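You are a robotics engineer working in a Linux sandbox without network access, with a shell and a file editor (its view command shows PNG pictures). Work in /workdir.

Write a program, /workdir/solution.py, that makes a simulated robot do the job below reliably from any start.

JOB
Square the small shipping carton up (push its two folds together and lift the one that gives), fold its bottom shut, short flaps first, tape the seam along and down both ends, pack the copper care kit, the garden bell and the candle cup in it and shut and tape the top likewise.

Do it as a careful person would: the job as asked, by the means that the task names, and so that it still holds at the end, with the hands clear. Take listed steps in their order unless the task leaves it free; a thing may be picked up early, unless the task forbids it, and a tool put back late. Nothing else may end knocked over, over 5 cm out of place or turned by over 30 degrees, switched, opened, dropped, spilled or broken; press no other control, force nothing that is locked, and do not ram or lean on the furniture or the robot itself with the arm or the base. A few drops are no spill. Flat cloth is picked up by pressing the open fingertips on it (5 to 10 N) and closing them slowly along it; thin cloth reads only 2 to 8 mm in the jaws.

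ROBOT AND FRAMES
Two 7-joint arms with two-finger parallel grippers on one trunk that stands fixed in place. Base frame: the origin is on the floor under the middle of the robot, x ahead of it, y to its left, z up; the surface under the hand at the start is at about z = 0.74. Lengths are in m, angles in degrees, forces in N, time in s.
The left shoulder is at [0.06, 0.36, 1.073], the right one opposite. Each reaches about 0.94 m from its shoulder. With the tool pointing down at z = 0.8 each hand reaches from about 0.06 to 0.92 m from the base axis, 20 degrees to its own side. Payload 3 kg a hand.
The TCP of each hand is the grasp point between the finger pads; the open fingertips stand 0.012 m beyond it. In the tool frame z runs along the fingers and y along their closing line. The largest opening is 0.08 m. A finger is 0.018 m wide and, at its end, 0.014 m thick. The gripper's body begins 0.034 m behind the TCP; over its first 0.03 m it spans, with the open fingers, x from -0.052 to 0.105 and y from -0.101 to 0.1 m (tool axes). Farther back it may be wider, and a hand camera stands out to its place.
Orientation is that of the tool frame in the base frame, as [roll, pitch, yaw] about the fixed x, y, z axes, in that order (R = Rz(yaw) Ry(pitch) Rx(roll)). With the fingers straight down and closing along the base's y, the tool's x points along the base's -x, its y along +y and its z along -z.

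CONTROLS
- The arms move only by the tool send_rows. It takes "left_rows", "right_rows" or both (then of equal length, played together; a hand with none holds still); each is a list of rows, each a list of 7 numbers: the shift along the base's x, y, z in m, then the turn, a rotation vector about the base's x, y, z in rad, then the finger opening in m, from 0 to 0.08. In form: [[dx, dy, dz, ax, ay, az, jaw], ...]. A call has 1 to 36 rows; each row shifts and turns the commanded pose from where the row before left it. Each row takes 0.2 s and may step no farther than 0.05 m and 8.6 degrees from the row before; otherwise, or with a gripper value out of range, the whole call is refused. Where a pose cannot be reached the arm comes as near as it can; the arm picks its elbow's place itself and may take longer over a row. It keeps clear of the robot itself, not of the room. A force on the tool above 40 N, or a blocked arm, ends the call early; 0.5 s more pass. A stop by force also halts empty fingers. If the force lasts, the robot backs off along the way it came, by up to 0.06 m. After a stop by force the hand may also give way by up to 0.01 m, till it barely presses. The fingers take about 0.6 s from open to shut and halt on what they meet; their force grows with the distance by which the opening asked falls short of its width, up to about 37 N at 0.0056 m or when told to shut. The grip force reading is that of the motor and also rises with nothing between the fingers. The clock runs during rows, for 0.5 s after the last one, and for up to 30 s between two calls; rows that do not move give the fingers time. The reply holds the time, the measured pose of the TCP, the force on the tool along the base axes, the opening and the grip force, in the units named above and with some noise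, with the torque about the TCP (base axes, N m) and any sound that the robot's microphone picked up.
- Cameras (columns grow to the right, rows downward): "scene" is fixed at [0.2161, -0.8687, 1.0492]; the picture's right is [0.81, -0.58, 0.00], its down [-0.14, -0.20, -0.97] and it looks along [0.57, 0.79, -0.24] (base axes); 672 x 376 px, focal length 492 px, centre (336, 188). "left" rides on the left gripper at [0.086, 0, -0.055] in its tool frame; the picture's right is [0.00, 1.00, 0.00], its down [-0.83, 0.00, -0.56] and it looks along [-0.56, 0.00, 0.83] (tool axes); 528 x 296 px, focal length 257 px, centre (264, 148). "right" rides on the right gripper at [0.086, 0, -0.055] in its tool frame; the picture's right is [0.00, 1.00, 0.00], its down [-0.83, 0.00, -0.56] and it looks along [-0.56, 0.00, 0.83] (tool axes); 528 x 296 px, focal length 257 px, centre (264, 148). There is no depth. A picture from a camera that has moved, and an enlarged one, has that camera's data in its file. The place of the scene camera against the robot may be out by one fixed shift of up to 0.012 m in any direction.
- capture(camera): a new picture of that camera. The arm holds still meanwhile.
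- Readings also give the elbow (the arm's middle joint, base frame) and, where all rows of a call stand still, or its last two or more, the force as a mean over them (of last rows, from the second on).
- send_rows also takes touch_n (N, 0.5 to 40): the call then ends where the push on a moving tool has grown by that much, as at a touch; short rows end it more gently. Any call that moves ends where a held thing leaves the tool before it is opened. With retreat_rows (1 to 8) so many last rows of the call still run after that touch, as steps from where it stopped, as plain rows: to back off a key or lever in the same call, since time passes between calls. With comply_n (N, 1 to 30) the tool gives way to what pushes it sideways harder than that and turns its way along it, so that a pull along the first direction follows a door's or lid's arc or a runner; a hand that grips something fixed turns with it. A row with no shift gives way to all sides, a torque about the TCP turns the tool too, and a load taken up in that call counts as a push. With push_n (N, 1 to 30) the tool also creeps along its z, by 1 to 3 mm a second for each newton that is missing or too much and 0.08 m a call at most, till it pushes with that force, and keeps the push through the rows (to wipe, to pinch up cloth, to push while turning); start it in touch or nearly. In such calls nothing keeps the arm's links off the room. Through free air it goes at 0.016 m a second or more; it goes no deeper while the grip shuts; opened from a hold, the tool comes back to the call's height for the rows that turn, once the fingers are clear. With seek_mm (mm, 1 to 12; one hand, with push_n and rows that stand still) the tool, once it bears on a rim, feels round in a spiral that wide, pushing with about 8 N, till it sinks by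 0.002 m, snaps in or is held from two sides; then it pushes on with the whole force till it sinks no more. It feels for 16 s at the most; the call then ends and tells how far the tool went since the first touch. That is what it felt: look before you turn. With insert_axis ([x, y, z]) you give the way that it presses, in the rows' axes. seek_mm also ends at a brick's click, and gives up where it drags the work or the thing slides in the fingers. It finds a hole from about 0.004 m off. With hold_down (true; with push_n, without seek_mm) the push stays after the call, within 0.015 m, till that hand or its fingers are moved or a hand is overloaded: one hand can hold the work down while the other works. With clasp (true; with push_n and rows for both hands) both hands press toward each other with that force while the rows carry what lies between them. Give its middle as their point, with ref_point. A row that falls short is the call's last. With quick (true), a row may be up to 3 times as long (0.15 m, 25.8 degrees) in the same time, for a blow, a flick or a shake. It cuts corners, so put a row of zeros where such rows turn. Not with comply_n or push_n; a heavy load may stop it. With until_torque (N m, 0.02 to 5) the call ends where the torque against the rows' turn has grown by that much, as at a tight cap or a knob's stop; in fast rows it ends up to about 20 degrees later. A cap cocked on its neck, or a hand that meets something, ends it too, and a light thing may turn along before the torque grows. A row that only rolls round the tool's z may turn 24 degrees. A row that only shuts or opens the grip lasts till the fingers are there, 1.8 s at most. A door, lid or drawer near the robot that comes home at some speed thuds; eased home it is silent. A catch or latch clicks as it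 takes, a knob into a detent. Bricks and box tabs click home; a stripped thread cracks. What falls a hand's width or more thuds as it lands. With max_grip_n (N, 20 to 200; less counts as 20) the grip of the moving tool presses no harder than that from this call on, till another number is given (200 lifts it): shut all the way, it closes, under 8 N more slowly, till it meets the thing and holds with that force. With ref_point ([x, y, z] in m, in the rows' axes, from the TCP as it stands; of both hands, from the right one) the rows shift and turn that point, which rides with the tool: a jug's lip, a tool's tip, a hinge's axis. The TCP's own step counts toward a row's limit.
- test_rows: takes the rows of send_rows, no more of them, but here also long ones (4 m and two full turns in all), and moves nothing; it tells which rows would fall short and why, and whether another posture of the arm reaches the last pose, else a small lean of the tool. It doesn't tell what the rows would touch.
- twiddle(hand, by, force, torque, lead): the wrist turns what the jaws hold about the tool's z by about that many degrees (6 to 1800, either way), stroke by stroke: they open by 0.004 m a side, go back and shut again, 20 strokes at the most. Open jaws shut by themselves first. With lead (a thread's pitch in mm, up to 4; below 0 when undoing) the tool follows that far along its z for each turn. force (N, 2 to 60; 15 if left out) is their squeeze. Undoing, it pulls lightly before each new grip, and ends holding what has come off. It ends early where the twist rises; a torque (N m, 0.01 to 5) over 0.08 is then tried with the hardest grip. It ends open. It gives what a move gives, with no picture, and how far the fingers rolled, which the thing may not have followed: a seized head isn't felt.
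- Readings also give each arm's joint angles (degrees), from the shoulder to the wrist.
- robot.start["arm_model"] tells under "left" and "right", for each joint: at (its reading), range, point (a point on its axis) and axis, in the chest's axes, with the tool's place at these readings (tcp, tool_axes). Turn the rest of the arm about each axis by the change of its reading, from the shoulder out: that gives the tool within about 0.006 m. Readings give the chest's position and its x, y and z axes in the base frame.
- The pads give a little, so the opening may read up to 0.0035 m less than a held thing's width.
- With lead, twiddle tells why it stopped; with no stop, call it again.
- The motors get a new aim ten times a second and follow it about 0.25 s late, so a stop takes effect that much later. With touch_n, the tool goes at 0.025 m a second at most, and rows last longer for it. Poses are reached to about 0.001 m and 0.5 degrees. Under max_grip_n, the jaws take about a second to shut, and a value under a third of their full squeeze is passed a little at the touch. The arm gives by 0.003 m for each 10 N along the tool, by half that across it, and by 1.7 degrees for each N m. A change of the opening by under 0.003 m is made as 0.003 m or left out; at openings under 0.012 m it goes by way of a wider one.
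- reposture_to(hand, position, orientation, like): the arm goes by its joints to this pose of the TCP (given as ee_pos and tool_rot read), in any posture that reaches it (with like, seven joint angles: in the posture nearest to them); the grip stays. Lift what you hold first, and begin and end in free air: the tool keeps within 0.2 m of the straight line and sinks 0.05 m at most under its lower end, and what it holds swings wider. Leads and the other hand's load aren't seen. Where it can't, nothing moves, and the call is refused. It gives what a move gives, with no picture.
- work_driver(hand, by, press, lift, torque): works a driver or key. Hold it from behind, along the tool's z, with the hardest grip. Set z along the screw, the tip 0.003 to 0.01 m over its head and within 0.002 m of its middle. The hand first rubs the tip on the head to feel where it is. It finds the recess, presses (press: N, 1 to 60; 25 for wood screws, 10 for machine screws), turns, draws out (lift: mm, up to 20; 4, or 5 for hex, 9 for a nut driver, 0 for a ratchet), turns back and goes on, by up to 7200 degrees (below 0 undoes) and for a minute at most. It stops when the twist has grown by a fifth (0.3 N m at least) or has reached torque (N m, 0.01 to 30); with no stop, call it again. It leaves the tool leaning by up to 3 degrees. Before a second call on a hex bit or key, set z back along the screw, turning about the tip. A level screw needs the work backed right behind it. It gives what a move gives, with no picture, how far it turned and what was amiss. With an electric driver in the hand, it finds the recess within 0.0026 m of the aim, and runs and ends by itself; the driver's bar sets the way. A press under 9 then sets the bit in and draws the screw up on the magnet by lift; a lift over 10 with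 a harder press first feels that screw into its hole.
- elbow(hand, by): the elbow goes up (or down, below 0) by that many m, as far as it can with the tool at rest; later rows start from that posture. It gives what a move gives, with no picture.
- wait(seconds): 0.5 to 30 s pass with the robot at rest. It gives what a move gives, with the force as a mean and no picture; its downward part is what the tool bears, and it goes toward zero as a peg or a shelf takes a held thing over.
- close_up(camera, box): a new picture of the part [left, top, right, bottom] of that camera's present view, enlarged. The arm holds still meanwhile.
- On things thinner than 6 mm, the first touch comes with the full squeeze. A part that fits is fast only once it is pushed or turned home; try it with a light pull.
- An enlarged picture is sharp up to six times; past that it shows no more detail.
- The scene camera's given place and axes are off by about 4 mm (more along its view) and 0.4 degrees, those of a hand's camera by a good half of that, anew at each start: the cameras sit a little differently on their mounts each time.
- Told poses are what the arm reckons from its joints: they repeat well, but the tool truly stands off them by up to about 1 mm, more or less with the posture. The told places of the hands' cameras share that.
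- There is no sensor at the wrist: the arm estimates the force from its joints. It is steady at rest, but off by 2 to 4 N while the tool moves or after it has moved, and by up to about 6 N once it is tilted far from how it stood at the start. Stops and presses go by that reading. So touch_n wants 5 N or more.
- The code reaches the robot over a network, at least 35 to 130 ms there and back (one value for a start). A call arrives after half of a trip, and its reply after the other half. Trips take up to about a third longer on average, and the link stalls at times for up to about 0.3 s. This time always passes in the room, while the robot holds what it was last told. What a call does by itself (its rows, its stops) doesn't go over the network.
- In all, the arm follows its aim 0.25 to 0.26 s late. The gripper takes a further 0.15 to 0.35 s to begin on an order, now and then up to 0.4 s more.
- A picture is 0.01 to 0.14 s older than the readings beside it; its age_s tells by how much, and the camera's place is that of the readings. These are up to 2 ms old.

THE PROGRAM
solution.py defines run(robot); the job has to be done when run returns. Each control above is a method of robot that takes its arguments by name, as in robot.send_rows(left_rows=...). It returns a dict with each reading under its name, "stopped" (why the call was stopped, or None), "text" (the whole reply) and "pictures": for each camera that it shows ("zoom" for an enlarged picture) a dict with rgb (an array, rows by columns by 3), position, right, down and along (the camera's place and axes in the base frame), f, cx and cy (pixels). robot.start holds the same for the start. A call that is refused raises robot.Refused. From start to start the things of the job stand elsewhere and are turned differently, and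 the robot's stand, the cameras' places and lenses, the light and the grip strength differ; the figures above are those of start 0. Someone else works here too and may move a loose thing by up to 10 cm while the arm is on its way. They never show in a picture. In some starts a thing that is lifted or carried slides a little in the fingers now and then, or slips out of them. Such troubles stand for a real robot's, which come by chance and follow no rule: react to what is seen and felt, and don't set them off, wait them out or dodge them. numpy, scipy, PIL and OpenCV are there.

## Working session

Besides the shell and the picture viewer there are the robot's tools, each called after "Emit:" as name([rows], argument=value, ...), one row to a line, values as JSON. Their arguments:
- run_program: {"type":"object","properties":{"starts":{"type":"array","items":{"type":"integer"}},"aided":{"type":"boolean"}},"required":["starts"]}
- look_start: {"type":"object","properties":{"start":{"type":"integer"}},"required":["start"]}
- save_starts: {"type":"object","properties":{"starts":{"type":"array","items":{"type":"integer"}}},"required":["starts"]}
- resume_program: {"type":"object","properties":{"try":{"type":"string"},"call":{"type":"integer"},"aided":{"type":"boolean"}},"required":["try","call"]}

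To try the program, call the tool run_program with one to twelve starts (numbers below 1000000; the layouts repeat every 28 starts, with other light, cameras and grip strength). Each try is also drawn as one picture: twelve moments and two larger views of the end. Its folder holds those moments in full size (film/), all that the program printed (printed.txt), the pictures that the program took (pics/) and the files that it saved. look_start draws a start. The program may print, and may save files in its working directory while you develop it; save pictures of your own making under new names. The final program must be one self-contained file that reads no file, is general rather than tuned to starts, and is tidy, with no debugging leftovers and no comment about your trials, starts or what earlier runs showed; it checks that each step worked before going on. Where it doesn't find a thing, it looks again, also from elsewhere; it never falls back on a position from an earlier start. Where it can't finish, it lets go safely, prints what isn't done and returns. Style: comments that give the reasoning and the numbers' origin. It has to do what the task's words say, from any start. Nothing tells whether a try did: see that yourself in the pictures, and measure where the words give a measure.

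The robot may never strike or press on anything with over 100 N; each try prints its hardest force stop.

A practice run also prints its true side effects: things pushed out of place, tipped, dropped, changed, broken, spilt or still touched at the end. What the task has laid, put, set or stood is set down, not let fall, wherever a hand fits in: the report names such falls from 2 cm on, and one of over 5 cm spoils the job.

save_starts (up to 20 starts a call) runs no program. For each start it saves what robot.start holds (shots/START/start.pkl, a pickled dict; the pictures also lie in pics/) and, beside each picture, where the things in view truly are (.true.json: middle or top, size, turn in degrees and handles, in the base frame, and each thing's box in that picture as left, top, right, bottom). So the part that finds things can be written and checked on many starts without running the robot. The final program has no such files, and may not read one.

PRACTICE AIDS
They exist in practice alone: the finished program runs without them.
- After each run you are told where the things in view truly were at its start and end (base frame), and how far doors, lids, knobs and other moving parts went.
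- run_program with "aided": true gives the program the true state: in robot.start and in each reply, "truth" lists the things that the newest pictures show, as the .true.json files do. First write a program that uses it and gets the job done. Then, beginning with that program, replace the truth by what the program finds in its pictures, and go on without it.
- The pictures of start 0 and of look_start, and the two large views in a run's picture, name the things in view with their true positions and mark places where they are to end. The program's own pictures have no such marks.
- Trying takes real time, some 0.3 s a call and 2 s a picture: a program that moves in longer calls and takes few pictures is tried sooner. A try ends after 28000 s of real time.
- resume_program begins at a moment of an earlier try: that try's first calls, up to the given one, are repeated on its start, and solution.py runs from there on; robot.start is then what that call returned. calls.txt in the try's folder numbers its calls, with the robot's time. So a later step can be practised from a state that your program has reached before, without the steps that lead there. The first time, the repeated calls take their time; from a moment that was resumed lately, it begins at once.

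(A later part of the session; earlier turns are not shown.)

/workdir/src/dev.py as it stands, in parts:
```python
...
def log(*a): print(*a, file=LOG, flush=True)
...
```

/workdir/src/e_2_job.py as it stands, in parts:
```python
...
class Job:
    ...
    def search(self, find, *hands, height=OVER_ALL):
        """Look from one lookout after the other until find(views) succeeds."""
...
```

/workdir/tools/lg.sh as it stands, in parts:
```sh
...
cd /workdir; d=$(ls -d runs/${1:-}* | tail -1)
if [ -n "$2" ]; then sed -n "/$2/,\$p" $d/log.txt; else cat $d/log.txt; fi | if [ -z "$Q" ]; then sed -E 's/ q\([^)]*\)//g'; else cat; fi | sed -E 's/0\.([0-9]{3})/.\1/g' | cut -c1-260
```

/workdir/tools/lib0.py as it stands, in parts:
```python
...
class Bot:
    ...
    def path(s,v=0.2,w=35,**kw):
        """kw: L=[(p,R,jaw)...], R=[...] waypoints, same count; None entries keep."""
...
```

Emit:
run_program(starts=[16,24,27,26,22,25,13,35,43,45,34,28], aided=true)

```text
start 16: the program ran to its end; ended at 887 s after 486 calls; force stops 0; side effects: none; picture: runs/082_start16/film.png
truly, at the start (base frame, m): small shipping carton middle [0.732, -0.263, 0.742], turned -106.0 degrees; copper care kit middle [0.605, 0.09, 0.756], turned -166.0 degrees; small shipping carton inside top [0.684, -0.249, 0.818], turned -106.0 degrees; garden bell middle [0.652, -0.053, 0.765], turned 115.0 degrees; candle cup middle [0.73, 0.2, 0.759], turned -156.0 degrees; small shipping carton back bottom flap middle [0.6, -0.381, 0.751], turned to 0.0 degrees (shut 90.0, open 0.0); small shipping carton right bottom flap middle [0.594, -0.415, 0.744], turned to -0.0 degrees (shut 90.0, open 0.0); small shipping carton back wall middle [0.69, -0.407, 0.751], turned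 to 178.0 degrees (shut 90.0, open 0.0); small shipping carton front bottom flap middle [0.641, -0.237, 0.742], turned to 0.0 degrees (shut 90.0, open 0.0); small shipping carton left bottom flap middle [0.655, -0.204, 0.748], turned to 0.0 degrees (shut 90.0, open 0.0); small shipping carton back top flap middle [0.78, -0.433, 0.751], turned to 0.0 degrees (shut 90.0, open 0.0); small shipping carton left wall middle [0.741, -0.229, 0.748], turned to 2.0 degrees (shut 90.0, open 0.0); small shipping carton front top flap middle [0.822, -0.289, 0.742], turned to 0.0 degrees (shut 90.0, open 0.0); red tape gun middle [0.724, -0.656, 0.769], turned 10.0 degrees; small shipping carton left top flap middle [0.828, -0.254, 0.748], turned to 0.0 degrees (shut 90.0, open 0.0)
truly, at the end (base frame, m): small shipping carton middle [0.677, -0.021, 0.797], turned 1.0 degrees; small shipping carton front top flap middle [0.678, -0.059, 0.853], turned to 90.4 degrees (shut 90.0, open 0.0); small shipping carton left top flap middle [0.608, -0.097, 0.846], turned to 94.3 degrees (shut 90.0, open 0.0); small shipping carton back top flap middle [0.685, -0.136, 0.853], turned to 90.3 degrees (shut 90.0, open 0.0); small shipping carton left wall middle [0.57, -0.099, 0.797], turned to 87.4 degrees (shut 90.0, open 0.0); small shipping carton back wall middle [0.686, -0.174, 0.797], turned to 92.6 degrees (shut 90.0, open 0.0)
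truly, parts that move: small shipping carton back bottom flap turns from 90 (shut) to 0 (open) degrees: 0 at the start, -5.3 to 90.5 on the way, 90 at the end; small shipping carton right bottom flap turns from 90 (shut) to 0 (open) degrees: -0 at the start, -0 to 163.2 on the way, 93.4 at the end; small shipping carton back wall turns from 90 (shut) to 0 (open) degrees: 178 at the start, 49.9 to 178 on the way, 92.6 at the end; small shipping carton front bottom flap turns from 90 (shut) to 0 (open) degrees: 0 at the start, 0 to 90.4 on the way, 90 at the end; small shipping carton left bottom flap turns from 90 (shut) to 0 (open) degrees: 0 at the start, 0 to 156.2 on the way, 89.8 at the end; small shipping carton back top flap turns from 90 (shut) to 0 (open) degrees: 0 at the start, -119.5 to 90.4 on the way, 90.3 at the end; small shipping carton left wall turns from 90 (shut) to 0 (open) degrees: 2 at the start, 2 to 130.1 on the way, 87.4 at the end; small shipping carton front top flap turns from 90 (shut) to 0 (open) degrees: 0 at the start, -119.5 to 90.4 on the way, 90.4 at the end
Trying to tape the bottom: the strip does not reach from wall to wall
ok 16 calls 486

start 24: the program ran to its end; ended at 735 s after 410 calls; force stops 0; side effects: none; picture: runs/082_start24/film.png
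truly, at the start (base frame, m): small shipping carton middle [0.74, -0.125, 0.742], turned -90.0 degrees; copper care kit middle [0.701, 0.26, 0.756], turned 138.0 degrees; small shipping carton inside top [0.69, -0.125, 0.818], turned -90.0 degrees; garden bell middle [0.735, 0.13, 0.765], turned 176.0 degrees; candle cup middle [0.856, 0.165, 0.759], turned -140.0 degrees; small shipping carton back bottom flap middle [0.646, -0.275, 0.751], turned to 0.0 degrees (shut 90.0, open 0.0); small shipping carton front bottom flap middle [0.646, -0.125, 0.742], turned to 0.0 degrees (shut 90.0, open 0.0); small shipping carton left bottom flap middle [0.65, -0.09, 0.748], turned to 0.0 degrees (shut 90.0, open 0.0); small shipping carton back wall middle [0.74, -0.275, 0.751], turned to 178.0 degrees (shut 90.0, open 0.0); small shipping carton left wall middle [0.74, -0.09, 0.748], turned to 2.0 degrees (shut 90.0, open 0.0); small shipping carton left top flap middle [0.83, -0.09, 0.748], turned to 0.0 degrees (shut 90.0, open 0.0); small shipping carton back top flap middle [0.834, -0.275, 0.751], turned to 0.0 degrees (shut 90.0, open 0.0); small shipping carton front top flap middle [0.834, -0.125, 0.742], turned to 0.0 degrees (shut 90.0, open 0.0)
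truly, at the end (base frame, m): small shipping carton middle [0.674, -0.021, 0.797], turned 1.0 degrees; small shipping carton front top flap middle [0.675, -0.059, 0.853], turned to 90.4 degrees (shut 90.0, open 0.0); small shipping carton left top flap middle [0.606, -0.098, 0.846], turned to 94.5 degrees (shut 90.0, open 0.0); small shipping carton back top flap middle [0.683, -0.136, 0.853], turned to 90.3 degrees (shut 90.0, open 0.0); small shipping carton left wall middle [0.568, -0.101, 0.797], turned to 87.4 degrees (shut 90.0, open 0.0); small shipping carton back wall middle [0.684, -0.175, 0.797], turned to 92.6 degrees (shut 90.0, open 0.0)
truly, parts that move: small shipping carton back bottom flap turns from 90 (shut) to 0 (open) degrees: 0 at the start, -4.8 to 90.4 on the way, 90 at the end; small shipping carton front bottom flap turns from 90 (shut) to 0 (open) degrees: 0 at the start, 0 to 90.5 on the way, 90 at the end; small shipping carton left bottom flap turns from 90 (shut) to 0 (open) degrees: 0 at the start, 0 to 164.1 on the way, 94 at the end; small shipping carton back wall turns from 90 (shut) to 0 (open) degrees: 178 at the start, 50.1 to 178 on the way, 92.6 at the end; small shipping carton left wall turns from 90 (shut) to 0 (open) degrees: 2 at the start, 2 to 129.9 on the way, 87.4 at the end; small shipping carton left top flap turns from 90 (shut) to 0 (open) degrees: 0 at the start, 0 to 159.3 on the way, 94.5 at the end; small shipping carton back top flap turns from 90 (shut) to 0 (open) degrees: 0 at the start, -118.8 to 90.4 on the way, 90.3 at the end; small shipping carton front top flap turns from 90 (shut) to 0 (open) degrees: 0 at the start, -118.8 to 90.4 on the way, 90.4 at the end
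Trying to move the goods aside: the bell is not where it was
ok 16 calls 410

start 27: the program ran to its end; ended at 782 s after 431 calls; force stops 0; side effects: none; picture: runs/082_start27/film.png
truly, at the start (base frame, m): small shipping carton middle [0.667, -0.135, 0.742], turned -74.0 degrees; copper care kit middle [0.673, 0.143, 0.756], turned -35.0 degrees; small shipping carton inside top [0.619, -0.149, 0.818], turned -74.0 degrees; garden bell middle [0.818, 0.067, 0.765], turned 56.0 degrees; candle cup middle [0.895, 0.205, 0.759], turned -89.0 degrees; small shipping carton left bottom flap middle [0.571, -0.126, 0.748], turned to 0.0 degrees (shut 90.0, open 0.0); small shipping carton front bottom flap middle [0.577, -0.161, 0.742], turned to 0.0 degrees (shut 90.0, open 0.0); small shipping carton back bottom flap middle [0.617, -0.305, 0.751], turned to 0.0 degrees (shut 90.0, open 0.0); small shipping carton right bottom flap middle [0.631, -0.338, 0.744], turned to -0.0 degrees (shut 90.0, open 0.0); small shipping carton left wall middle [0.657, -0.101, 0.748], turned to 2.0 degrees (shut 90.0, open 0.0); small shipping carton back wall middle [0.708, -0.28, 0.751], turned to 178.0 degrees (shut 90.0, open 0.0); small shipping carton right wall middle [0.717, -0.314, 0.744], turned to 2.0 degrees (shut 90.0, open 0.0); small shipping carton left top flap middle [0.744, -0.077, 0.748], turned to 0.0 degrees (shut 90.0, open 0.0); small shipping carton front top flap middle [0.757, -0.11, 0.742], turned to 0.0 degrees (shut 90.0, open 0.0); small shipping carton back top flap middle [0.798, -0.254, 0.751], turned to 0.0 degrees (shut 90.0, open 0.0)
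truly, at the end (base frame, m): small shipping carton middle [0.676, -0.019, 0.797], turned 1.0 degrees; small shipping carton front top flap middle [0.677, -0.057, 0.853], turned to 90.4 degrees (shut 90.0, open 0.0); small shipping carton left top flap middle [0.607, -0.095, 0.847], turned to 93.5 degrees (shut 90.0, open 0.0); small shipping carton back top flap middle [0.684, -0.134, 0.853], turned to 90.3 degrees (shut 90.0, open 0.0); small shipping carton left wall middle [0.569, -0.097, 0.797], turned to 87.4 degrees (shut 90.0, open 0.0); small shipping carton back wall middle [0.685, -0.173, 0.797], turned to 92.6 degrees (shut 90.0, open 0.0)
truly, parts that move: small shipping carton left bottom flap turns from 90 (shut) to 0 (open) degrees: 0 at the start, 0 to 162.3 on the way, 93 at the end; small shipping carton front bottom flap turns from 90 (shut) to 0 (open) degrees: 0 at the start, 0 to 90.5 on the way, 90 at the end; small shipping carton back bottom flap turns from 90 (shut) to 0 (open) degrees: 0 at the start, -5.3 to 90.4 on the way, 90 at the end; small shipping carton right bottom flap turns from 90 (shut) to 0 (open) degrees: -0 at the start, -0 to 156.7 on the way, 90 at the end; small shipping carton left wall turns from 90 (shut) to 0 (open) degrees: 2 at the start, 2 to 129.9 on the way, 87.4 at the end; small shipping carton back wall turns from 90 (shut) to 0 (open) degrees: 178 at the start, 50.1 to 178 on the way, 92.6 at the end; small shipping carton right wall turns from 90 (shut) to 0 (open) degrees: 2 at the start, 2 to 129.9 on the way, 87.4 at the end; small shipping carton left top flap turns from 90 (shut) to 0 (open) degrees: 0 at the start, 0 to 157.3 on the way, 93.5 at the end
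Trying to move the goods aside: the kit is not between the fingers
ok 16 calls 431

start 26: the program ran to its end; ended at 438 s after 292 calls; force stops 0; side effects: none; picture: runs/082_start26/film.png
truly, at the start (base frame, m): small shipping carton middle [0.722, -0.269, 0.742], turned -90.0 degrees; copper care kit middle [0.605, 0.007, 0.756], turned 9.0 degrees; small shipping carton inside top [0.672, -0.269, 0.818], turned -90.0 degrees; garden bell middle [0.713, 0.052, 0.765], turned 152.0 degrees; candle cup middle [0.714, -0.079, 0.759], turned 115.0 degrees; small shipping carton back bottom flap middle [0.627, -0.418, 0.751], turned to 0.0 degrees (shut 90.0, open 0.0); small shipping carton front bottom flap middle [0.628, -0.268, 0.742], turned to 0.0 degrees (shut 90.0, open 0.0); small shipping carton back wall middle [0.721, -0.419, 0.751], turned to 178.0 degrees (shut 90.0, open 0.0); small shipping carton left bottom flap middle [0.632, -0.233, 0.748], turned to 0.0 degrees (shut 90.0, open 0.0); small shipping carton left wall middle [0.722, -0.234, 0.748], turned to 2.0 degrees (shut 90.0, open 0.0); small shipping carton back top flap middle [0.815, -0.419, 0.751], turned to 0.0 degrees (shut 90.0, open 0.0); small shipping carton front top flap middle [0.815, -0.269, 0.742], turned to 0.0 degrees (shut 90.0, open 0.0); small shipping carton left top flap middle [0.812, -0.234, 0.748], turned to 0.0 degrees (shut 90.0, open 0.0); red tape gun middle [0.711, -0.682, 0.769], turned -7.0 degrees
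truly, at the end (base frame, m): small shipping carton middle [0.673, -0.023, 0.871], turned -179.0 degrees; copper care kit middle [0.6, 0.229, 0.756], turned 90.0 degrees; small shipping carton inside top [0.673, -0.1, 0.921], turned -179.0 degrees; garden bell middle [0.778, 0.194, 0.765], turned 153.0 degrees; candle cup middle [0.693, 0.253, 0.759], turned 114.0 degrees; small shipping carton back bottom flap middle [0.667, -0.146, 0.95], turned to 53.3 degrees (shut 90.0, open 0.0); small shipping carton front bottom flap middle [0.673, -0.053, 0.95], turned to 53.3 degrees (shut 90.0, open 0.0); small shipping carton right bottom flap middle [0.596, -0.102, 0.92], turned to 94.8 degrees (shut 90.0, open 0.0); small shipping carton back wall middle [0.668, -0.176, 0.871], turned to 92.6 degrees (shut 90.0, open 0.0); small shipping carton right wall middle [0.558, -0.101, 0.871], turned to 87.4 degrees (shut 90.0, open 0.0); small shipping carton left bottom flap middle [0.744, -0.097, 0.921], turned to 93.8 degrees (shut 90.0, open 0.0); small shipping carton left wall middle [0.782, -0.099, 0.871], turned to 87.4 degrees (shut 90.0, open 0.0)
truly, parts that move: small shipping carton back bottom flap turns from 90 (shut) to 0 (open) degrees: 0 at the start, -4.9 to 90.4 on the way, 53.3 at the end; small shipping carton front bottom flap turns from 90 (shut) to 0 (open) degrees: 0 at the start, 0 to 90.4 on the way, 53.3 at the end; small shipping carton back wall turns from 90 (shut) to 0 (open) degrees: 178 at the start, 50 to 178 on the way, 92.6 at the end; small shipping carton left bottom flap turns from 90 (shut) to 0 (open) degrees: 0 at the start, 0 to 158.3 on the way, 93.8 at the end; small shipping carton left wall turns from 90 (shut) to 0 (open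) degrees: 2 at the start, 2 to 130 on the way, 87.4 at the end; small shipping carton back top flap turns from 90 (shut) to 0 (open) degrees: 0 at the start, -0.2 to 9 on the way, 1.4 at the end; small shipping carton front top flap turns from 90 (shut) to 0 (open) degrees: 0 at the start, -0.5 to 0.8 on the way, 0.3 at the end; small shipping carton left top flap turns from 90 (shut) to 0 (open) degrees: 0 at the start, 0 to 0 on the way, -0 at the end
Trying to tape the bottom: stopped in row 20 (right hand): the held thing left the tool; the commanded pose is now the measured one
Trying to tape the bottom: the tape gun is not in sight
Trying to tape the bottom: the tape gun is not in sight
Trying to tape the bottom: the tape gun is not in sight
Trying to tape the bottom: the tape gun is not in sight
FAILED 6 tape the bottom call 292 RuntimeError('gave up')

start 22: the program ran to its end; ended at 753 s after 410 calls; force stops 0; side effects: none; picture: runs/082_start22/film.png
truly, at the start (base frame, m): small shipping carton middle [0.72, -0.118, 0.742], turned -84.0 degrees; copper care kit middle [0.812, 0.212, 0.756], turned -77.0 degrees; small shipping carton inside top [0.671, -0.123, 0.818], turned -84.0 degrees; garden bell middle [0.645, 0.044, 0.765], turned -82.0 degrees; candle cup middle [0.613, 0.189, 0.759], turned -146.0 degrees; small shipping carton back bottom flap middle [0.643, -0.277, 0.751], turned to 0.0 degrees (shut 90.0, open 0.0); small shipping carton right bottom flap middle [0.65, -0.311, 0.744], turned to -0.0 degrees (shut 90.0, open 0.0); small shipping carton back wall middle [0.736, -0.267, 0.751], turned to 178.0 degrees (shut 90.0, open 0.0); small shipping carton right wall middle [0.74, -0.302, 0.744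], turned to 2.0 degrees (shut 90.0, open 0.0); small shipping carton front bottom flap middle [0.627, -0.128, 0.742], turned to 0.0 degrees (shut 90.0, open 0.0); red tape gun middle [0.7, -0.458, 0.769], turned 11.0 degrees; small shipping carton left bottom flap middle [0.627, -0.093, 0.748], turned to 0.0 degrees (shut 90.0, open 0.0); small shipping carton left wall middle [0.717, -0.083, 0.748], turned to 2.0 degrees (shut 90.0, open 0.0); small shipping carton back top flap middle [0.829, -0.257, 0.751], turned to 0.0 degrees (shut 90.0, open 0.0); small shipping carton front top flap middle [0.814, -0.108, 0.742], turned to 0.0 degrees (shut 90.0, open 0.0); small shipping carton left top flap middle [0.806, -0.074, 0.748], turned to 0.0 degrees (shut 90.0, open 0.0)
truly, at the end (base frame, m): small shipping carton middle [0.675, -0.019, 0.797], turned 1.0 degrees; small shipping carton front top flap middle [0.676, -0.057, 0.853], turned to 90.4 degrees (shut 90.0, open 0.0); small shipping carton left top flap middle [0.606, -0.095, 0.846], turned to 94.6 degrees (shut 90.0, open 0.0); small shipping carton back top flap middle [0.684, -0.134, 0.853], turned to 90.3 degrees (shut 90.0, open 0.0); small shipping carton left wall middle [0.568, -0.098, 0.797], turned to 87.4 degrees (shut 90.0, open 0.0); small shipping carton back wall middle [0.684, -0.172, 0.797], turned to 92.6 degrees (shut 90.0, open 0.0)
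truly, parts that move: small shipping carton back bottom flap turns from 90 (shut) to 0 (open) degrees: 0 at the start, -4.3 to 90.5 on the way, 90 at the end; small shipping carton right bottom flap turns from 90 (shut) to 0 (open) degrees: -0 at the start, -0 to 162.5 on the way, 92.9 at the end; small shipping carton back wall turns from 90 (shut) to 0 (open) degrees: 178 at the start, 49.8 to 178 on the way, 92.6 at the end; small shipping carton right wall turns from 90 (shut) to 0 (open) degrees: 2 at the start, 2 to 130.2 on the way, 87.4 at the end; small shipping carton front bottom flap turns from 90 (shut) to 0 (open) degrees: 0 at the start, 0 to 90.4 on the way, 90 at the end; small shipping carton left bottom flap turns from 90 (shut) to 0 (open) degrees: 0 at the start, 0 to 156.5 on the way, 89.9 at the end; small shipping carton left wall turns from 90 (shut) to 0 (open) degrees: 2 at the start, 2 to 130.2 on the way, 87.4 at the end; small shipping carton back top flap turns from 90 (shut) to 0 (open) degrees: 0 at the start, -117.9 to 90.4 on the way, 90.3 at the end
ok 16 calls 410

start 25: the program ran to its end; ended at 773 s after 417 calls; force stops 0; side effects: none; picture: runs/082_start25/film.png
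truly, at the start (base frame, m): copper care kit middle [0.639, 0.102, 0.756], turned 114.0 degrees; small shipping carton inside top [0.708, -0.151, 0.818], turned -132.0 degrees; garden bell middle [0.794, 0.042, 0.765], turned -24.0 degrees; candle cup middle [0.778, 0.179, 0.759], turned 85.0 degrees; small shipping carton back bottom flap middle [0.574, -0.231, 0.751], turned to 0.0 degrees (shut 90.0, open 0.0); small shipping carton back wall middle [0.643, -0.295, 0.751], turned to 178.0 degrees (shut 90.0, open 0.0); small shipping carton front bottom flap middle [0.675, -0.121, 0.742], turned to 0.0 degrees (shut 90.0, open 0.0); small shipping carton left bottom flap middle [0.702, -0.097, 0.748], turned to 0.0 degrees (shut 90.0, open 0.0); small shipping carton back top flap middle [0.713, -0.358, 0.751], turned to 0.0 degrees (shut 90.0, open 0.0); small shipping carton left wall middle [0.768, -0.158, 0.748], turned to 2.0 degrees (shut 90.0, open 0.0); small shipping carton front top flap middle [0.814, -0.247, 0.742], turned to 0.0 degrees (shut 90.0, open 0.0)
truly, at the end (base frame, m): small shipping carton middle [0.676, -0.019, 0.797], turned 1.0 degrees; small shipping carton front top flap middle [0.677, -0.057, 0.853], turned to 90.4 degrees (shut 90.0, open 0.0); small shipping carton left top flap middle [0.607, -0.095, 0.847], turned to 93.8 degrees (shut 90.0, open 0.0); small shipping carton back top flap middle [0.685, -0.134, 0.853], turned to 90.3 degrees (shut 90.0, open 0.0); small shipping carton left wall middle [0.569, -0.098, 0.797], turned to 87.5 degrees (shut 90.0, open 0.0); small shipping carton back wall middle [0.685, -0.172, 0.797], turned to 92.5 degrees (shut 90.0, open 0.0); small shipping carton right top flap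 middle [0.755, -0.096, 0.846], turned to 95.0 degrees (shut 90.0, open 0.0)
truly, parts that move: small shipping carton back bottom flap turns from 90 (shut) to 0 (open) degrees: 0 at the start, -5.2 to 90.4 on the way, 90 at the end; small shipping carton back wall turns from 90 (shut) to 0 (open) degrees: 178 at the start, 50.5 to 178 on the way, 92.5 at the end; small shipping carton front bottom flap turns from 90 (shut) to 0 (open) degrees: 0 at the start, 0 to 90.5 on the way, 90 at the end; small shipping carton left bottom flap turns from 90 (shut) to 0 (open) degrees: 0 at the start, 0 to 162.8 on the way, 93.3 at the end; small shipping carton back top flap turns from 90 (shut) to 0 (open) degrees: 0 at the start, -118.2 to 90.4 on the way, 90.3 at the end; small shipping carton left wall turns from 90 (shut) to 0 (open) degrees: 2 at the start, 2 to 129.5 on the way, 87.5 at the end; small shipping carton front top flap turns from 90 (shut) to 0 (open) degrees: 0 at the start, -120.8 to 90.4 on the way, 90.4 at the end; small shipping carton left top flap turns from 90 (shut) to 0 (open) degrees: 0 at the start, -0.1 to 157.8 on the way, 93.8 at the end
ok 16 calls 417

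start 13: the program ran to its end; ended at 713 s after 400 calls; force stops 0; side effects: none; picture: runs/082_start13/film.png
truly, at the start (base frame, m): small shipping carton middle [0.686, -0.186, 0.742], turned -65.0 degrees; copper care kit middle [0.888, 0.166, 0.756], turned 173.0 degrees; small shipping carton inside top [0.64, -0.206, 0.818], turned -65.0 degrees; garden bell middle [0.72, 0.054, 0.765], turned 139.0 degrees; candle cup middle [0.665, 0.185, 0.759], turned -45.0 degrees; small shipping carton back bottom flap middle [0.663, -0.361, 0.751], turned to 0.0 degrees (shut 90.0, open 0.0); small shipping carton front bottom flap middle [0.6, -0.225, 0.742], turned to 0.0 degrees (shut 90.0, open 0.0); small shipping carton left bottom flap middle [0.589, -0.191, 0.748], turned to 0.0 degrees (shut 90.0, open 0.0); small shipping carton right bottom flap middle [0.681, -0.391, 0.744], turned to -0.0 degrees (shut 90.0, open 0.0); small shipping carton back wall middle [0.748, -0.322, 0.751], turned to 178.0 degrees (shut 90.0, open 0.0); small shipping carton left wall middle [0.671, -0.154, 0.748], turned to 2.0 degrees (shut 90.0, open 0.0); small shipping carton right wall middle [0.763, -0.354, 0.744], turned to 2.0 degrees (shut 90.0, open 0.0); small shipping carton back top flap middle [0.833, -0.283, 0.751], turned to 0.0 degrees (shut 90.0, open 0.0); small shipping carton front top flap middle [0.771, -0.146, 0.742], turned to 0.0 degrees (shut 90.0, open 0.0); small shipping carton left top flap middle [0.753, -0.116, 0.748], turned to 0.0 degrees (shut 90.0, open 0.0)
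truly, at the end (base frame, m): small shipping carton middle [0.673, -0.021, 0.797], turned 0.0 degrees; small shipping carton front top flap middle [0.673, -0.059, 0.853], turned to 90.4 degrees (shut 90.0, open 0.0); small shipping carton left top flap middle [0.603, -0.096, 0.847], turned to 93.6 degrees (shut 90.0, open 0.0); small shipping carton back top flap middle [0.68, -0.136, 0.853], turned to 90.3 degrees (shut 90.0, open 0.0); small shipping carton left wall middle [0.565, -0.098, 0.797], turned to 87.5 degrees (shut 90.0, open 0.0); small shipping carton back wall middle [0.68, -0.174, 0.797], turned to 92.5 degrees (shut 90.0, open 0.0)
truly, parts that move: small shipping carton back bottom flap turns from 90 (shut) to 0 (open) degrees: 0 at the start, -4.4 to 90.4 on the way, 90 at the end; small shipping carton front bottom flap turns from 90 (shut) to 0 (open) degrees: 0 at the start, 0 to 90.4 on the way, 90 at the end; small shipping carton left bottom flap turns from 90 (shut) to 0 (open) degrees: 0 at the start, 0 to 159 on the way, 91.2 at the end; small shipping carton right bottom flap turns from 90 (shut) to 0 (open) degrees: -0 at the start, -0 to 161.6 on the way, 92.5 at the end; small shipping carton back wall turns from 90 (shut) to 0 (open) degrees: 178 at the start, 50.1 to 178 on the way, 92.5 at the end; small shipping carton left wall turns from 90 (shut) to 0 (open) degrees: 2 at the start, 2 to 129.9 on the way, 87.5 at the end; small shipping carton right wall turns from 90 (shut) to 0 (open) degrees: 2 at the start, 2 to 129.9 on the way, 87.5 at the end; small shipping carton back top flap turns from 90 (shut) to 0 (open) degrees: 0 at the start, -119.5 to 90.4 on the way, 90.3 at the end
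ok 16 calls 400

start 35: the program ran to its end; ended at 760 s after 422 calls; force stops 0; side effects: none; picture: runs/082_start35/film.png
truly, at the start (base frame, m): small shipping carton middle [0.76, -0.193, 0.742], turned -91.0 degrees; copper care kit middle [0.8, 0.232, 0.756], turned 109.0 degrees; small shipping carton inside top [0.711, -0.192, 0.818], turned -91.0 degrees; garden bell middle [0.777, 0.04, 0.765], turned -12.0 degrees; candle cup middle [0.704, 0.251, 0.759], turned 57.0 degrees; small shipping carton back bottom flap middle [0.664, -0.341, 0.751], turned to 0.0 degrees (shut 90.0, open 0.0); small shipping carton right bottom flap middle [0.667, -0.376, 0.744], turned to -0.0 degrees (shut 90.0, open 0.0); small shipping carton front bottom flap middle [0.666, -0.191, 0.742], turned to 0.0 degrees (shut 90.0, open 0.0); small shipping carton left bottom flap middle [0.671, -0.156, 0.748], turned to 0.0 degrees (shut 90.0, open 0.0); small shipping carton back wall middle [0.758, -0.343, 0.751], turned to 178.0 degrees (shut 90.0, open 0.0); small shipping carton right wall middle [0.757, -0.378, 0.744], turned to 2.0 degrees (shut 90.0, open 0.0); small shipping carton left wall middle [0.761, -0.158, 0.748], turned to 2.0 degrees (shut 90.0, open 0.0)
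truly, at the end (base frame, m): small shipping carton middle [0.668, -0.021, 0.797], turned 1.0 degrees; small shipping carton front top flap middle [0.668, -0.059, 0.853], turned to 90.4 degrees (shut 90.0, open 0.0); small shipping carton left top flap middle [0.598, -0.097, 0.846], turned to 94.6 degrees (shut 90.0, open 0.0); small shipping carton back top flap middle [0.676, -0.136, 0.853], turned to 90.3 degrees (shut 90.0, open 0.0); small shipping carton back wall middle [0.676, -0.174, 0.797], turned to 92.5 degrees (shut 90.0, open 0.0); small shipping carton left wall middle [0.56, -0.099, 0.797], turned to 87.5 degrees (shut 90.0, open 0.0); small shipping carton right top flap middle [0.746, -0.098, 0.846], turned to 94.4 degrees (shut 90.0, open 0.0)
truly, parts that move: small shipping carton back bottom flap turns from 90 (shut) to 0 (open) degrees: 0 at the start, -5.3 to 90.5 on the way, 90 at the end; small shipping carton right bottom flap turns from 90 (shut) to 0 (open) degrees: -0 at the start, -0 to 165.3 on the way, 94.2 at the end; small shipping carton front bottom flap turns from 90 (shut) to 0 (open) degrees: 0 at the start, 0 to 90.4 on the way, 90 at the end; small shipping carton left bottom flap turns from 90 (shut) to 0 (open) degrees: 0 at the start, 0 to 155.4 on the way, 89.7 at the end; small shipping carton back wall turns from 90 (shut) to 0 (open) degrees: 178 at the start, 49.5 to 178 on the way, 92.5 at the end; small shipping carton right wall turns from 90 (shut) to 0 (open) degrees: 2 at the start, 2 to 130.5 on the way, 87.5 at the end; small shipping carton left wall turns from 90 (shut) to 0 (open) degrees: 2 at the start, 2 to 130.5 on the way, 87.5 at the end; small shipping carton left top flap turns from 90 (shut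) to 0 (open) degrees: 0 at the start, -0.1 to 159.5 on the way, 94.6 at the end
Trying to tape the top: stopped in row 10 (right hand): the held thing left the tool; the commanded pose is now the measured one
ok 16 calls 422

start 43: the program ran to its end; ended at 834 s after 471 calls; force stops 0; side effects: none; picture: runs/082_start43/film.png
truly, at the start (base frame, m): small shipping carton middle [0.716, -0.172, 0.742], turned -113.0 degrees; copper care kit middle [0.702, 0.065, 0.756], turned -130.0 degrees; small shipping carton inside top [0.671, -0.153, 0.818], turned -113.0 degrees; garden bell middle [0.879, -0.043, 0.765], turned 36.0 degrees; candle cup middle [0.664, 0.196, 0.759], turned -12.0 degrees; small shipping carton right bottom flap middle [0.561, -0.307, 0.744], turned to -0.0 degrees (shut 90.0, open 0.0); small shipping carton back bottom flap middle [0.571, -0.273, 0.751], turned to 0.0 degrees (shut 90.0, open 0.0); small shipping carton back wall middle [0.658, -0.31, 0.751], turned to 178.0 degrees (shut 90.0, open 0.0); small shipping carton back top flap middle [0.744, -0.347, 0.751], turned to 0.0 degrees (shut 90.0, open 0.0); small shipping carton front bottom flap middle [0.63, -0.135, 0.742], turned to 0.0 degrees (shut 90.0, open 0.0); small shipping carton left bottom flap middle [0.647, -0.105, 0.748], turned to 0.0 degrees (shut 90.0, open 0.0); small shipping carton left wall middle [0.73, -0.14, 0.748], turned to 2.0 degrees (shut 90.0, open 0.0); small shipping carton front top flap middle [0.803, -0.209, 0.742], turned to 0.0 degrees (shut 90.0, open 0.0); small shipping carton left top flap middle [0.813, -0.175, 0.748], turned to 0.0 degrees (shut 90.0, open 0.0); red tape gun middle [0.715, -0.643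, 0.769], turned 9.0 degrees
truly, at the end (base frame, m): small shipping carton middle [0.668, -0.02, 0.797], turned 1.0 degrees; small shipping carton front top flap middle [0.668, -0.058, 0.853], turned to 90.4 degrees (shut 90.0, open 0.0); small shipping carton left top flap middle [0.598, -0.096, 0.847], turned to 93.8 degrees (shut 90.0, open 0.0); small shipping carton back top flap middle [0.676, -0.135, 0.853], turned to 90.3 degrees (shut 90.0, open 0.0); small shipping carton back wall middle [0.676, -0.173, 0.797], turned to 92.5 degrees (shut 90.0, open 0.0); small shipping carton left wall middle [0.56, -0.098, 0.797], turned to 87.5 degrees (shut 90.0, open 0.0)
truly, parts that move: small shipping carton right bottom flap turns from 90 (shut) to 0 (open) degrees: -0 at the start, -0 to 160.4 on the way, 91.6 at the end; small shipping carton back bottom flap turns from 90 (shut) to 0 (open) degrees: 0 at the start, -4.2 to 90.5 on the way, 90 at the end; small shipping carton back wall turns from 90 (shut) to 0 (open) degrees: 178 at the start, 49.9 to 178 on the way, 92.5 at the end; small shipping carton back top flap turns from 90 (shut) to 0 (open) degrees: 0 at the start, -119.4 to 90.4 on the way, 90.3 at the end; small shipping carton front bottom flap turns from 90 (shut) to 0 (open) degrees: 0 at the start, 0 to 90.4 on the way, 90 at the end; small shipping carton left bottom flap turns from 90 (shut) to 0 (open) degrees: 0 at the start, 0 to 156.9 on the way, 89.9 at the end; small shipping carton left wall turns from 90 (shut) to 0 (open) degrees: 2 at the start, 2 to 130.1 on the way, 87.5 at the end; small shipping carton front top flap turns from 90 (shut) to 0 (open) degrees: 0 at the start, -120.5 to 90.4 on the way, 90.4 at the end
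Trying to move the goods aside: stopped in row 5 (left hand): the held thing left the tool; the commanded pose is now the measured one
Trying to tape the top: stopped in row 5 (right hand): the held thing left the tool; the commanded pose is now the measured one
ok 16 calls 471

start 45: the program ran to its end; ended at 789 s after 437 calls; force stops 0; side effects: none; picture: runs/082_start45/film.png
truly, at the start (base frame, m): small shipping carton middle [0.648, -0.185, 0.742], turned -97.0 degrees; copper care kit middle [0.732, 0.086, 0.756], turned 4.0 degrees; small shipping carton inside top [0.599, -0.179, 0.818], turned -97.0 degrees; garden bell middle [0.688, -0.007, 0.765], turned 62.0 degrees; candle cup middle [0.722, 0.187, 0.759], turned -130.0 degrees; small shipping carton back bottom flap middle [0.537, -0.323, 0.751], turned to 0.0 degrees (shut 90.0, open 0.0); small shipping carton back wall middle [0.63, -0.334, 0.751], turned to 178.0 degrees (shut 90.0, open 0.0); small shipping carton back top flap middle [0.723, -0.345, 0.751], turned to 0.0 degrees (shut 90.0, open 0.0); small shipping carton front bottom flap middle [0.555, -0.174, 0.742], turned to 0.0 degrees (shut 90.0, open 0.0); small shipping carton left bottom flap middle [0.563, -0.139, 0.748], turned to 0.0 degrees (shut 90.0, open 0.0); small shipping carton left wall middle [0.652, -0.15, 0.748], turned to 2.0 degrees (shut 90.0, open 0.0); small shipping carton front top flap middle [0.741, -0.197, 0.742], turned to 0.0 degrees (shut 90.0, open 0.0); small shipping carton left top flap middle [0.742, -0.161, 0.748], turned to 0.0 degrees (shut 90.0, open 0.0)
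truly, at the end (base frame, m): small shipping carton middle [0.677, -0.019, 0.797], turned 1.0 degrees; small shipping carton front top flap middle [0.677, -0.057, 0.853], turned to 90.4 degrees (shut 90.0, open 0.0); small shipping carton left top flap middle [0.607, -0.095, 0.846], turned to 94.3 degrees (shut 90.0, open 0.0); small shipping carton back top flap middle [0.685, -0.134, 0.853], turned to 90.3 degrees (shut 90.0, open 0.0); small shipping carton left wall middle [0.569, -0.098, 0.797], turned to 87.5 degrees (shut 90.0, open 0.0); small shipping carton back wall middle [0.685, -0.172, 0.797], turned to 92.5 degrees (shut 90.0, open 0.0)
truly, parts that move: small shipping carton back bottom flap turns from 90 (shut) to 0 (open) degrees: 0 at the start, -5.1 to 90.4 on the way, 90 at the end; small shipping carton back wall turns from 90 (shut) to 0 (open) degrees: 178 at the start, 49.8 to 178 on the way, 92.5 at the end; small shipping carton back top flap turns from 90 (shut) to 0 (open) degrees: 0 at the start, -120.4 to 90.4 on the way, 90.3 at the end; small shipping carton front bottom flap turns from 90 (shut) to 0 (open) degrees: 0 at the start, 0 to 90.5 on the way, 90 at the end; small shipping carton left bottom flap turns from 90 (shut) to 0 (open) degrees: 0 at the start, 0 to 162.2 on the way, 92.8 at the end; small shipping carton left wall turns from 90 (shut) to 0 (open) degrees: 2 at the start, 2 to 130.2 on the way, 87.5 at the end; small shipping carton front top flap turns from 90 (shut) to 0 (open) degrees: 0 at the start, -119.4 to 90.4 on the way, 90.4 at the end; small shipping carton left top flap turns from 90 (shut) to 0 (open) degrees: 0 at the start, -0.1 to 158.8 on the way, 94.3 at the end
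Trying to move the goods aside: a finger came down on the kit
ok 16 calls 437

start 34: the program ran to its end; ended at 760 s after 412 calls; force stops 0; side effects: none; picture: runs/082_start34/film.png
truly, at the start (base frame, m): small shipping carton middle [0.748, -0.161, 0.742], turned -90.0 degrees; copper care kit middle [0.725, 0.039, 0.756], turned 18.0 degrees; small shipping carton inside top [0.698, -0.161, 0.818], turned -90.0 degrees; garden bell middle [0.837, 0.063, 0.765], turned -103.0 degrees; candle cup middle [0.73, 0.147, 0.759], turned -70.0 degrees; small shipping carton back bottom flap middle [0.654, -0.311, 0.751], turned to 0.0 degrees (shut 90.0, open 0.0); small shipping carton right bottom flap middle [0.658, -0.347, 0.744], turned to -0.0 degrees (shut 90.0, open 0.0); small shipping carton front bottom flap middle [0.654, -0.162, 0.742], turned to 0.0 degrees (shut 90.0, open 0.0); small shipping carton left bottom flap middle [0.658, -0.126, 0.748], turned to 0.0 degrees (shut 90.0, open 0.0); small shipping carton back wall middle [0.748, -0.311, 0.751], turned to 178.0 degrees (shut 90.0, open 0.0); small shipping carton right wall middle [0.748, -0.347, 0.744], turned to 2.0 degrees (shut 90.0, open 0.0); small shipping carton left wall middle [0.748, -0.126, 0.748], turned to 2.0 degrees (shut 90.0, open 0.0); small shipping carton back top flap middle [0.842, -0.311, 0.751], turned to 0.0 degrees (shut 90.0, open 0.0); small shipping carton right top flap middle [0.838, -0.346, 0.744], turned to -0.0 degrees (shut 90.0, open 0.0)
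truly, at the end (base frame, m): small shipping carton middle [0.677, -0.02, 0.797], turned 1.0 degrees; small shipping carton front top flap middle [0.677, -0.059, 0.853], turned to 90.4 degrees (shut 90.0, open 0.0); small shipping carton left top flap middle [0.607, -0.097, 0.846], turned to 94.8 degrees (shut 90.0, open 0.0); small shipping carton back top flap middle [0.685, -0.136, 0.853], turned to 90.3 degrees (shut 90.0, open 0.0); small shipping carton left wall middle [0.57, -0.099, 0.797], turned to 87.5 degrees (shut 90.0, open 0.0); small shipping carton back wall middle [0.686, -0.174, 0.797], turned to 92.5 degrees (shut 90.0, open 0.0)
truly, parts that move: small shipping carton back bottom flap turns from 90 (shut) to 0 (open) degrees: 0 at the start, -5 to 90.4 on the way, 90 at the end; small shipping carton right bottom flap turns from 90 (shut) to 0 (open) degrees: -0 at the start, -0 to 159.7 on the way, 91.5 at the end; small shipping carton front bottom flap turns from 90 (shut) to 0 (open) degrees: 0 at the start, 0 to 90.5 on the way, 90 at the end; small shipping carton left bottom flap turns from 90 (shut) to 0 (open) degrees: 0 at the start, 0 to 160.2 on the way, 92 at the end; small shipping carton back wall turns from 90 (shut) to 0 (open) degrees: 178 at the start, 50 to 178 on the way, 92.5 at the end; small shipping carton right wall turns from 90 (shut) to 0 (open) degrees: 2 at the start, 2 to 130 on the way, 87.5 at the end; small shipping carton left wall turns from 90 (shut) to 0 (open) degrees: 2 at the start, 2 to 130 on the way, 87.5 at the end; small shipping carton back top flap turns from 90 (shut) to 0 (open) degrees: 0 at the start, -119.6 to 90.4 on the way, 90.3 at the end
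ok 16 calls 412

start 28: the program ran to its end; ended at 758 s after 413 calls; force stops 0; side effects: none; picture: runs/082_start28/film.png
truly, at the start (base frame, m): small shipping carton middle [0.715, -0.266, 0.742], turned -80.0 degrees; copper care kit middle [0.596, -0.058, 0.756], turned -92.0 degrees; small shipping carton inside top [0.667, -0.275, 0.818], turned -80.0 degrees; garden bell middle [0.69, 0.044, 0.765], turned 49.0 degrees; candle cup middle [0.774, -0.06, 0.759], turned 167.0 degrees; small shipping carton front bottom flap middle [0.623, -0.283, 0.742], turned to 0.0 degrees (shut 90.0, open 0.0); small shipping carton back bottom flap middle [0.65, -0.431, 0.751], turned to 0.0 degrees (shut 90.0, open 0.0); small shipping carton left bottom flap middle [0.621, -0.248, 0.748], turned to 0.0 degrees (shut 90.0, open 0.0); small shipping carton right bottom flap middle [0.66, -0.464, 0.744], turned to -0.0 degrees (shut 90.0, open 0.0); small shipping carton back wall middle [0.742, -0.414, 0.751], turned to 178.0 degrees (shut 90.0, open 0.0); small shipping carton left wall middle [0.709, -0.232, 0.748], turned to 2.0 degrees (shut 90.0, open 0.0); small shipping carton right wall middle [0.748, -0.449, 0.744], turned to 2.0 degrees (shut 90.0, open 0.0); small shipping carton left top flap middle [0.798, -0.216, 0.748], turned to 0.0 degrees (shut 90.0, open 0.0); small shipping carton front top flap middle [0.808, -0.25, 0.742], turned to 0.0 degrees (shut 90.0, open 0.0); small shipping carton back top flap middle [0.834, -0.397, 0.751], turned to 0.0 degrees (shut 90.0, open 0.0); small shipping carton right top flap middle [0.837, -0.432, 0.744], turned to -0.0 degrees (shut 90.0, open 0.0)
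truly, at the end (base frame, m): small shipping carton middle [0.675, -0.019, 0.797], turned 1.0 degrees; small shipping carton front top flap middle [0.676, -0.057, 0.853], turned to 90.4 degrees (shut 90.0, open 0.0); small shipping carton left top flap middle [0.606, -0.095, 0.846], turned to 94.7 degrees (shut 90.0, open 0.0); small shipping carton back top flap middle [0.683, -0.134, 0.853], turned to 90.3 degrees (shut 90.0, open 0.0); small shipping carton left wall middle [0.568, -0.098, 0.797], turned to 87.5 degrees (shut 90.0, open 0.0); small shipping carton back wall middle [0.684, -0.173, 0.797], turned to 92.5 degrees (shut 90.0, open 0.0)
truly, parts that move: small shipping carton front bottom flap turns from 90 (shut) to 0 (open) degrees: 0 at the start, 0 to 90.4 on the way, 90 at the end; small shipping carton back bottom flap turns from 90 (shut) to 0 (open) degrees: 0 at the start, -4.5 to 90.5 on the way, 90 at the end; small shipping carton left bottom flap turns from 90 (shut) to 0 (open) degrees: 0 at the start, 0 to 157.2 on the way, 90.3 at the end; small shipping carton right bottom flap turns from 90 (shut) to 0 (open) degrees: -0 at the start, -0 to 162.3 on the way, 92.7 at the end; small shipping carton back wall turns from 90 (shut) to 0 (open) degrees: 178 at the start, 48.8 to 178 on the way, 92.5 at the end; small shipping carton left wall turns from 90 (shut) to 0 (open) degrees: 2 at the start, 2 to 131.2 on the way, 87.5 at the end; small shipping carton right wall turns from 90 (shut) to 0 (open) degrees: 2 at the start, 2 to 131.2 on the way, 87.5 at the end; small shipping carton left top flap turns from 90 (shut) to 0 (open) degrees: 0 at the start, 0 to 159.5 on the way, 94.7 at the end
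ok 16 calls 413
```

```bash
cd /workdir; cat > tools/tp.py <<'EOF'
import sys,glob,re,os
for pat in sys.argv[1:]:
  for d in sorted(glob.glob(f'/workdir/runs/{pat}*')):
    out=[]
    for l in open(d+'/log.txt'):
        if l.startswith('== 15'): out.append('||')
        m=re.search(r'take_gun.* g2\d\.\d/(\d+)',l)
        if m and not (out and out[-1].startswith('g')): out.append('g'+m.group(1))
        if re.search(r'^\d+ \S+ (tape_|press|leave)',l) and ' R p' in l:
            h=re.search(r'heard: ([a-z, ]*)',l); out.append(''.join({'r':'r','s':'S','t':'T'}.get(w[0],'?') for w in h.group(1).replace(',',' ').split()) if h else '-')
        if 'is_taped' in l: out.append('Y' if 'True' in l else 'N')
        if l.startswith('!!') and out: out.append('!!')
    print(os.path.basename(d),' '.join(out))
EOF
python3 tools/tp.py 082; grep -H "left the tool" runs/082*/log.txt | grep -v "!!" | sed -E 's/ q\([^)]*\)//g; s/runs\///; s/\/log.txt//; s/the held thing left.*//' | cut -c1-200
```

```text
082_start13 g20 - r rr r - - rrr rrr - - r r S Y Y || g20 - r r - - - - rr rrrr - - r r S Y Y
082_start16 g19 - r - - - Sr rrr rrr - - r r S Y N !! Y N g19 - r r - - r rrr rrr - - r r S Y Y || g38 - r r r - - rr rrrr - - r r S Y Y
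082_start22 g19 - r r - - r rrr rrr - - r r S Y Y || g38 - r rr - - - rr rrrr - - r r S Y Y
082_start24 g17 - r r - - r rrr rrr - - r r S Y Y || g35 - r rr - - - rr rrrr - - r r S Y Y
082_start25 g20 - r r - - - r rr rrr - - r r S Y Y || g25 - r r - - - - - rr rrrr - - r rSr S Y Y
082_start26 g20 !! !! !! !! !!
082_start27 g18 - r r - - - - - - rrr rrr - - r r S Y Y || g26 - r rr - - - - rr rrrr - - r rSr S Y Y
082_start28 g18 - - r - - - r - rrr rrr - - r r S Y Y || g35 - r r - - r rr rrrr - - r r S Y Y
082_start34 g17 - r r r - - rrr rrr - - r r S Y Y || g28 - r r - - - rr rrrr - - r r S Y Y
082_start35 g17 - - - r - - r rrr rrr - - r r S Y Y || g26 !! g27 - r r - - - - rr rrrr - - r r S Y Y
082_start43 g19 - r r - - r rrr rrr - - r r S Y Y || g25 !! g24 - r rr - - - rr rrrr - - r r S Y Y
082_start45 g18 - r r - - r rrr rrr - - r r S Y Y || g30 - r rr - - - rr rrrr - - r r S Y Y
082_start26:176 [301] come_beside:1043<tape:1767 R p(0.729 -0.347 1.097) F(-1 -1 -3) T(0.23 0.24 -0.50) g0.0/15 heard: thud | stopped in row 20 (right hand): 
082_start35:351 [627] take_gun:1735<seal:1685 R p(0.749 -0.578 0.889) F(-1 -2 -1) T(0.14 -0.16 0.09) g0.0/21 stopped in row 10 (right hand): 
082_start43:62 [101] transfer:1336<<genexpr>:1362 L p(0.701 0.060 0.834) F(1 1 0) T(-0.17 0.03 -0.13) g31.7/0 stopped in row 5 (left hand): 
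082_start43:401 [699] take_gun:1735<seal:1685 R p(0.684 -0.666 0.822) F(0 1 -0) T(0.16 0.03 -0.06) g0.0/18 stopped in row 5 (right hand): 
```

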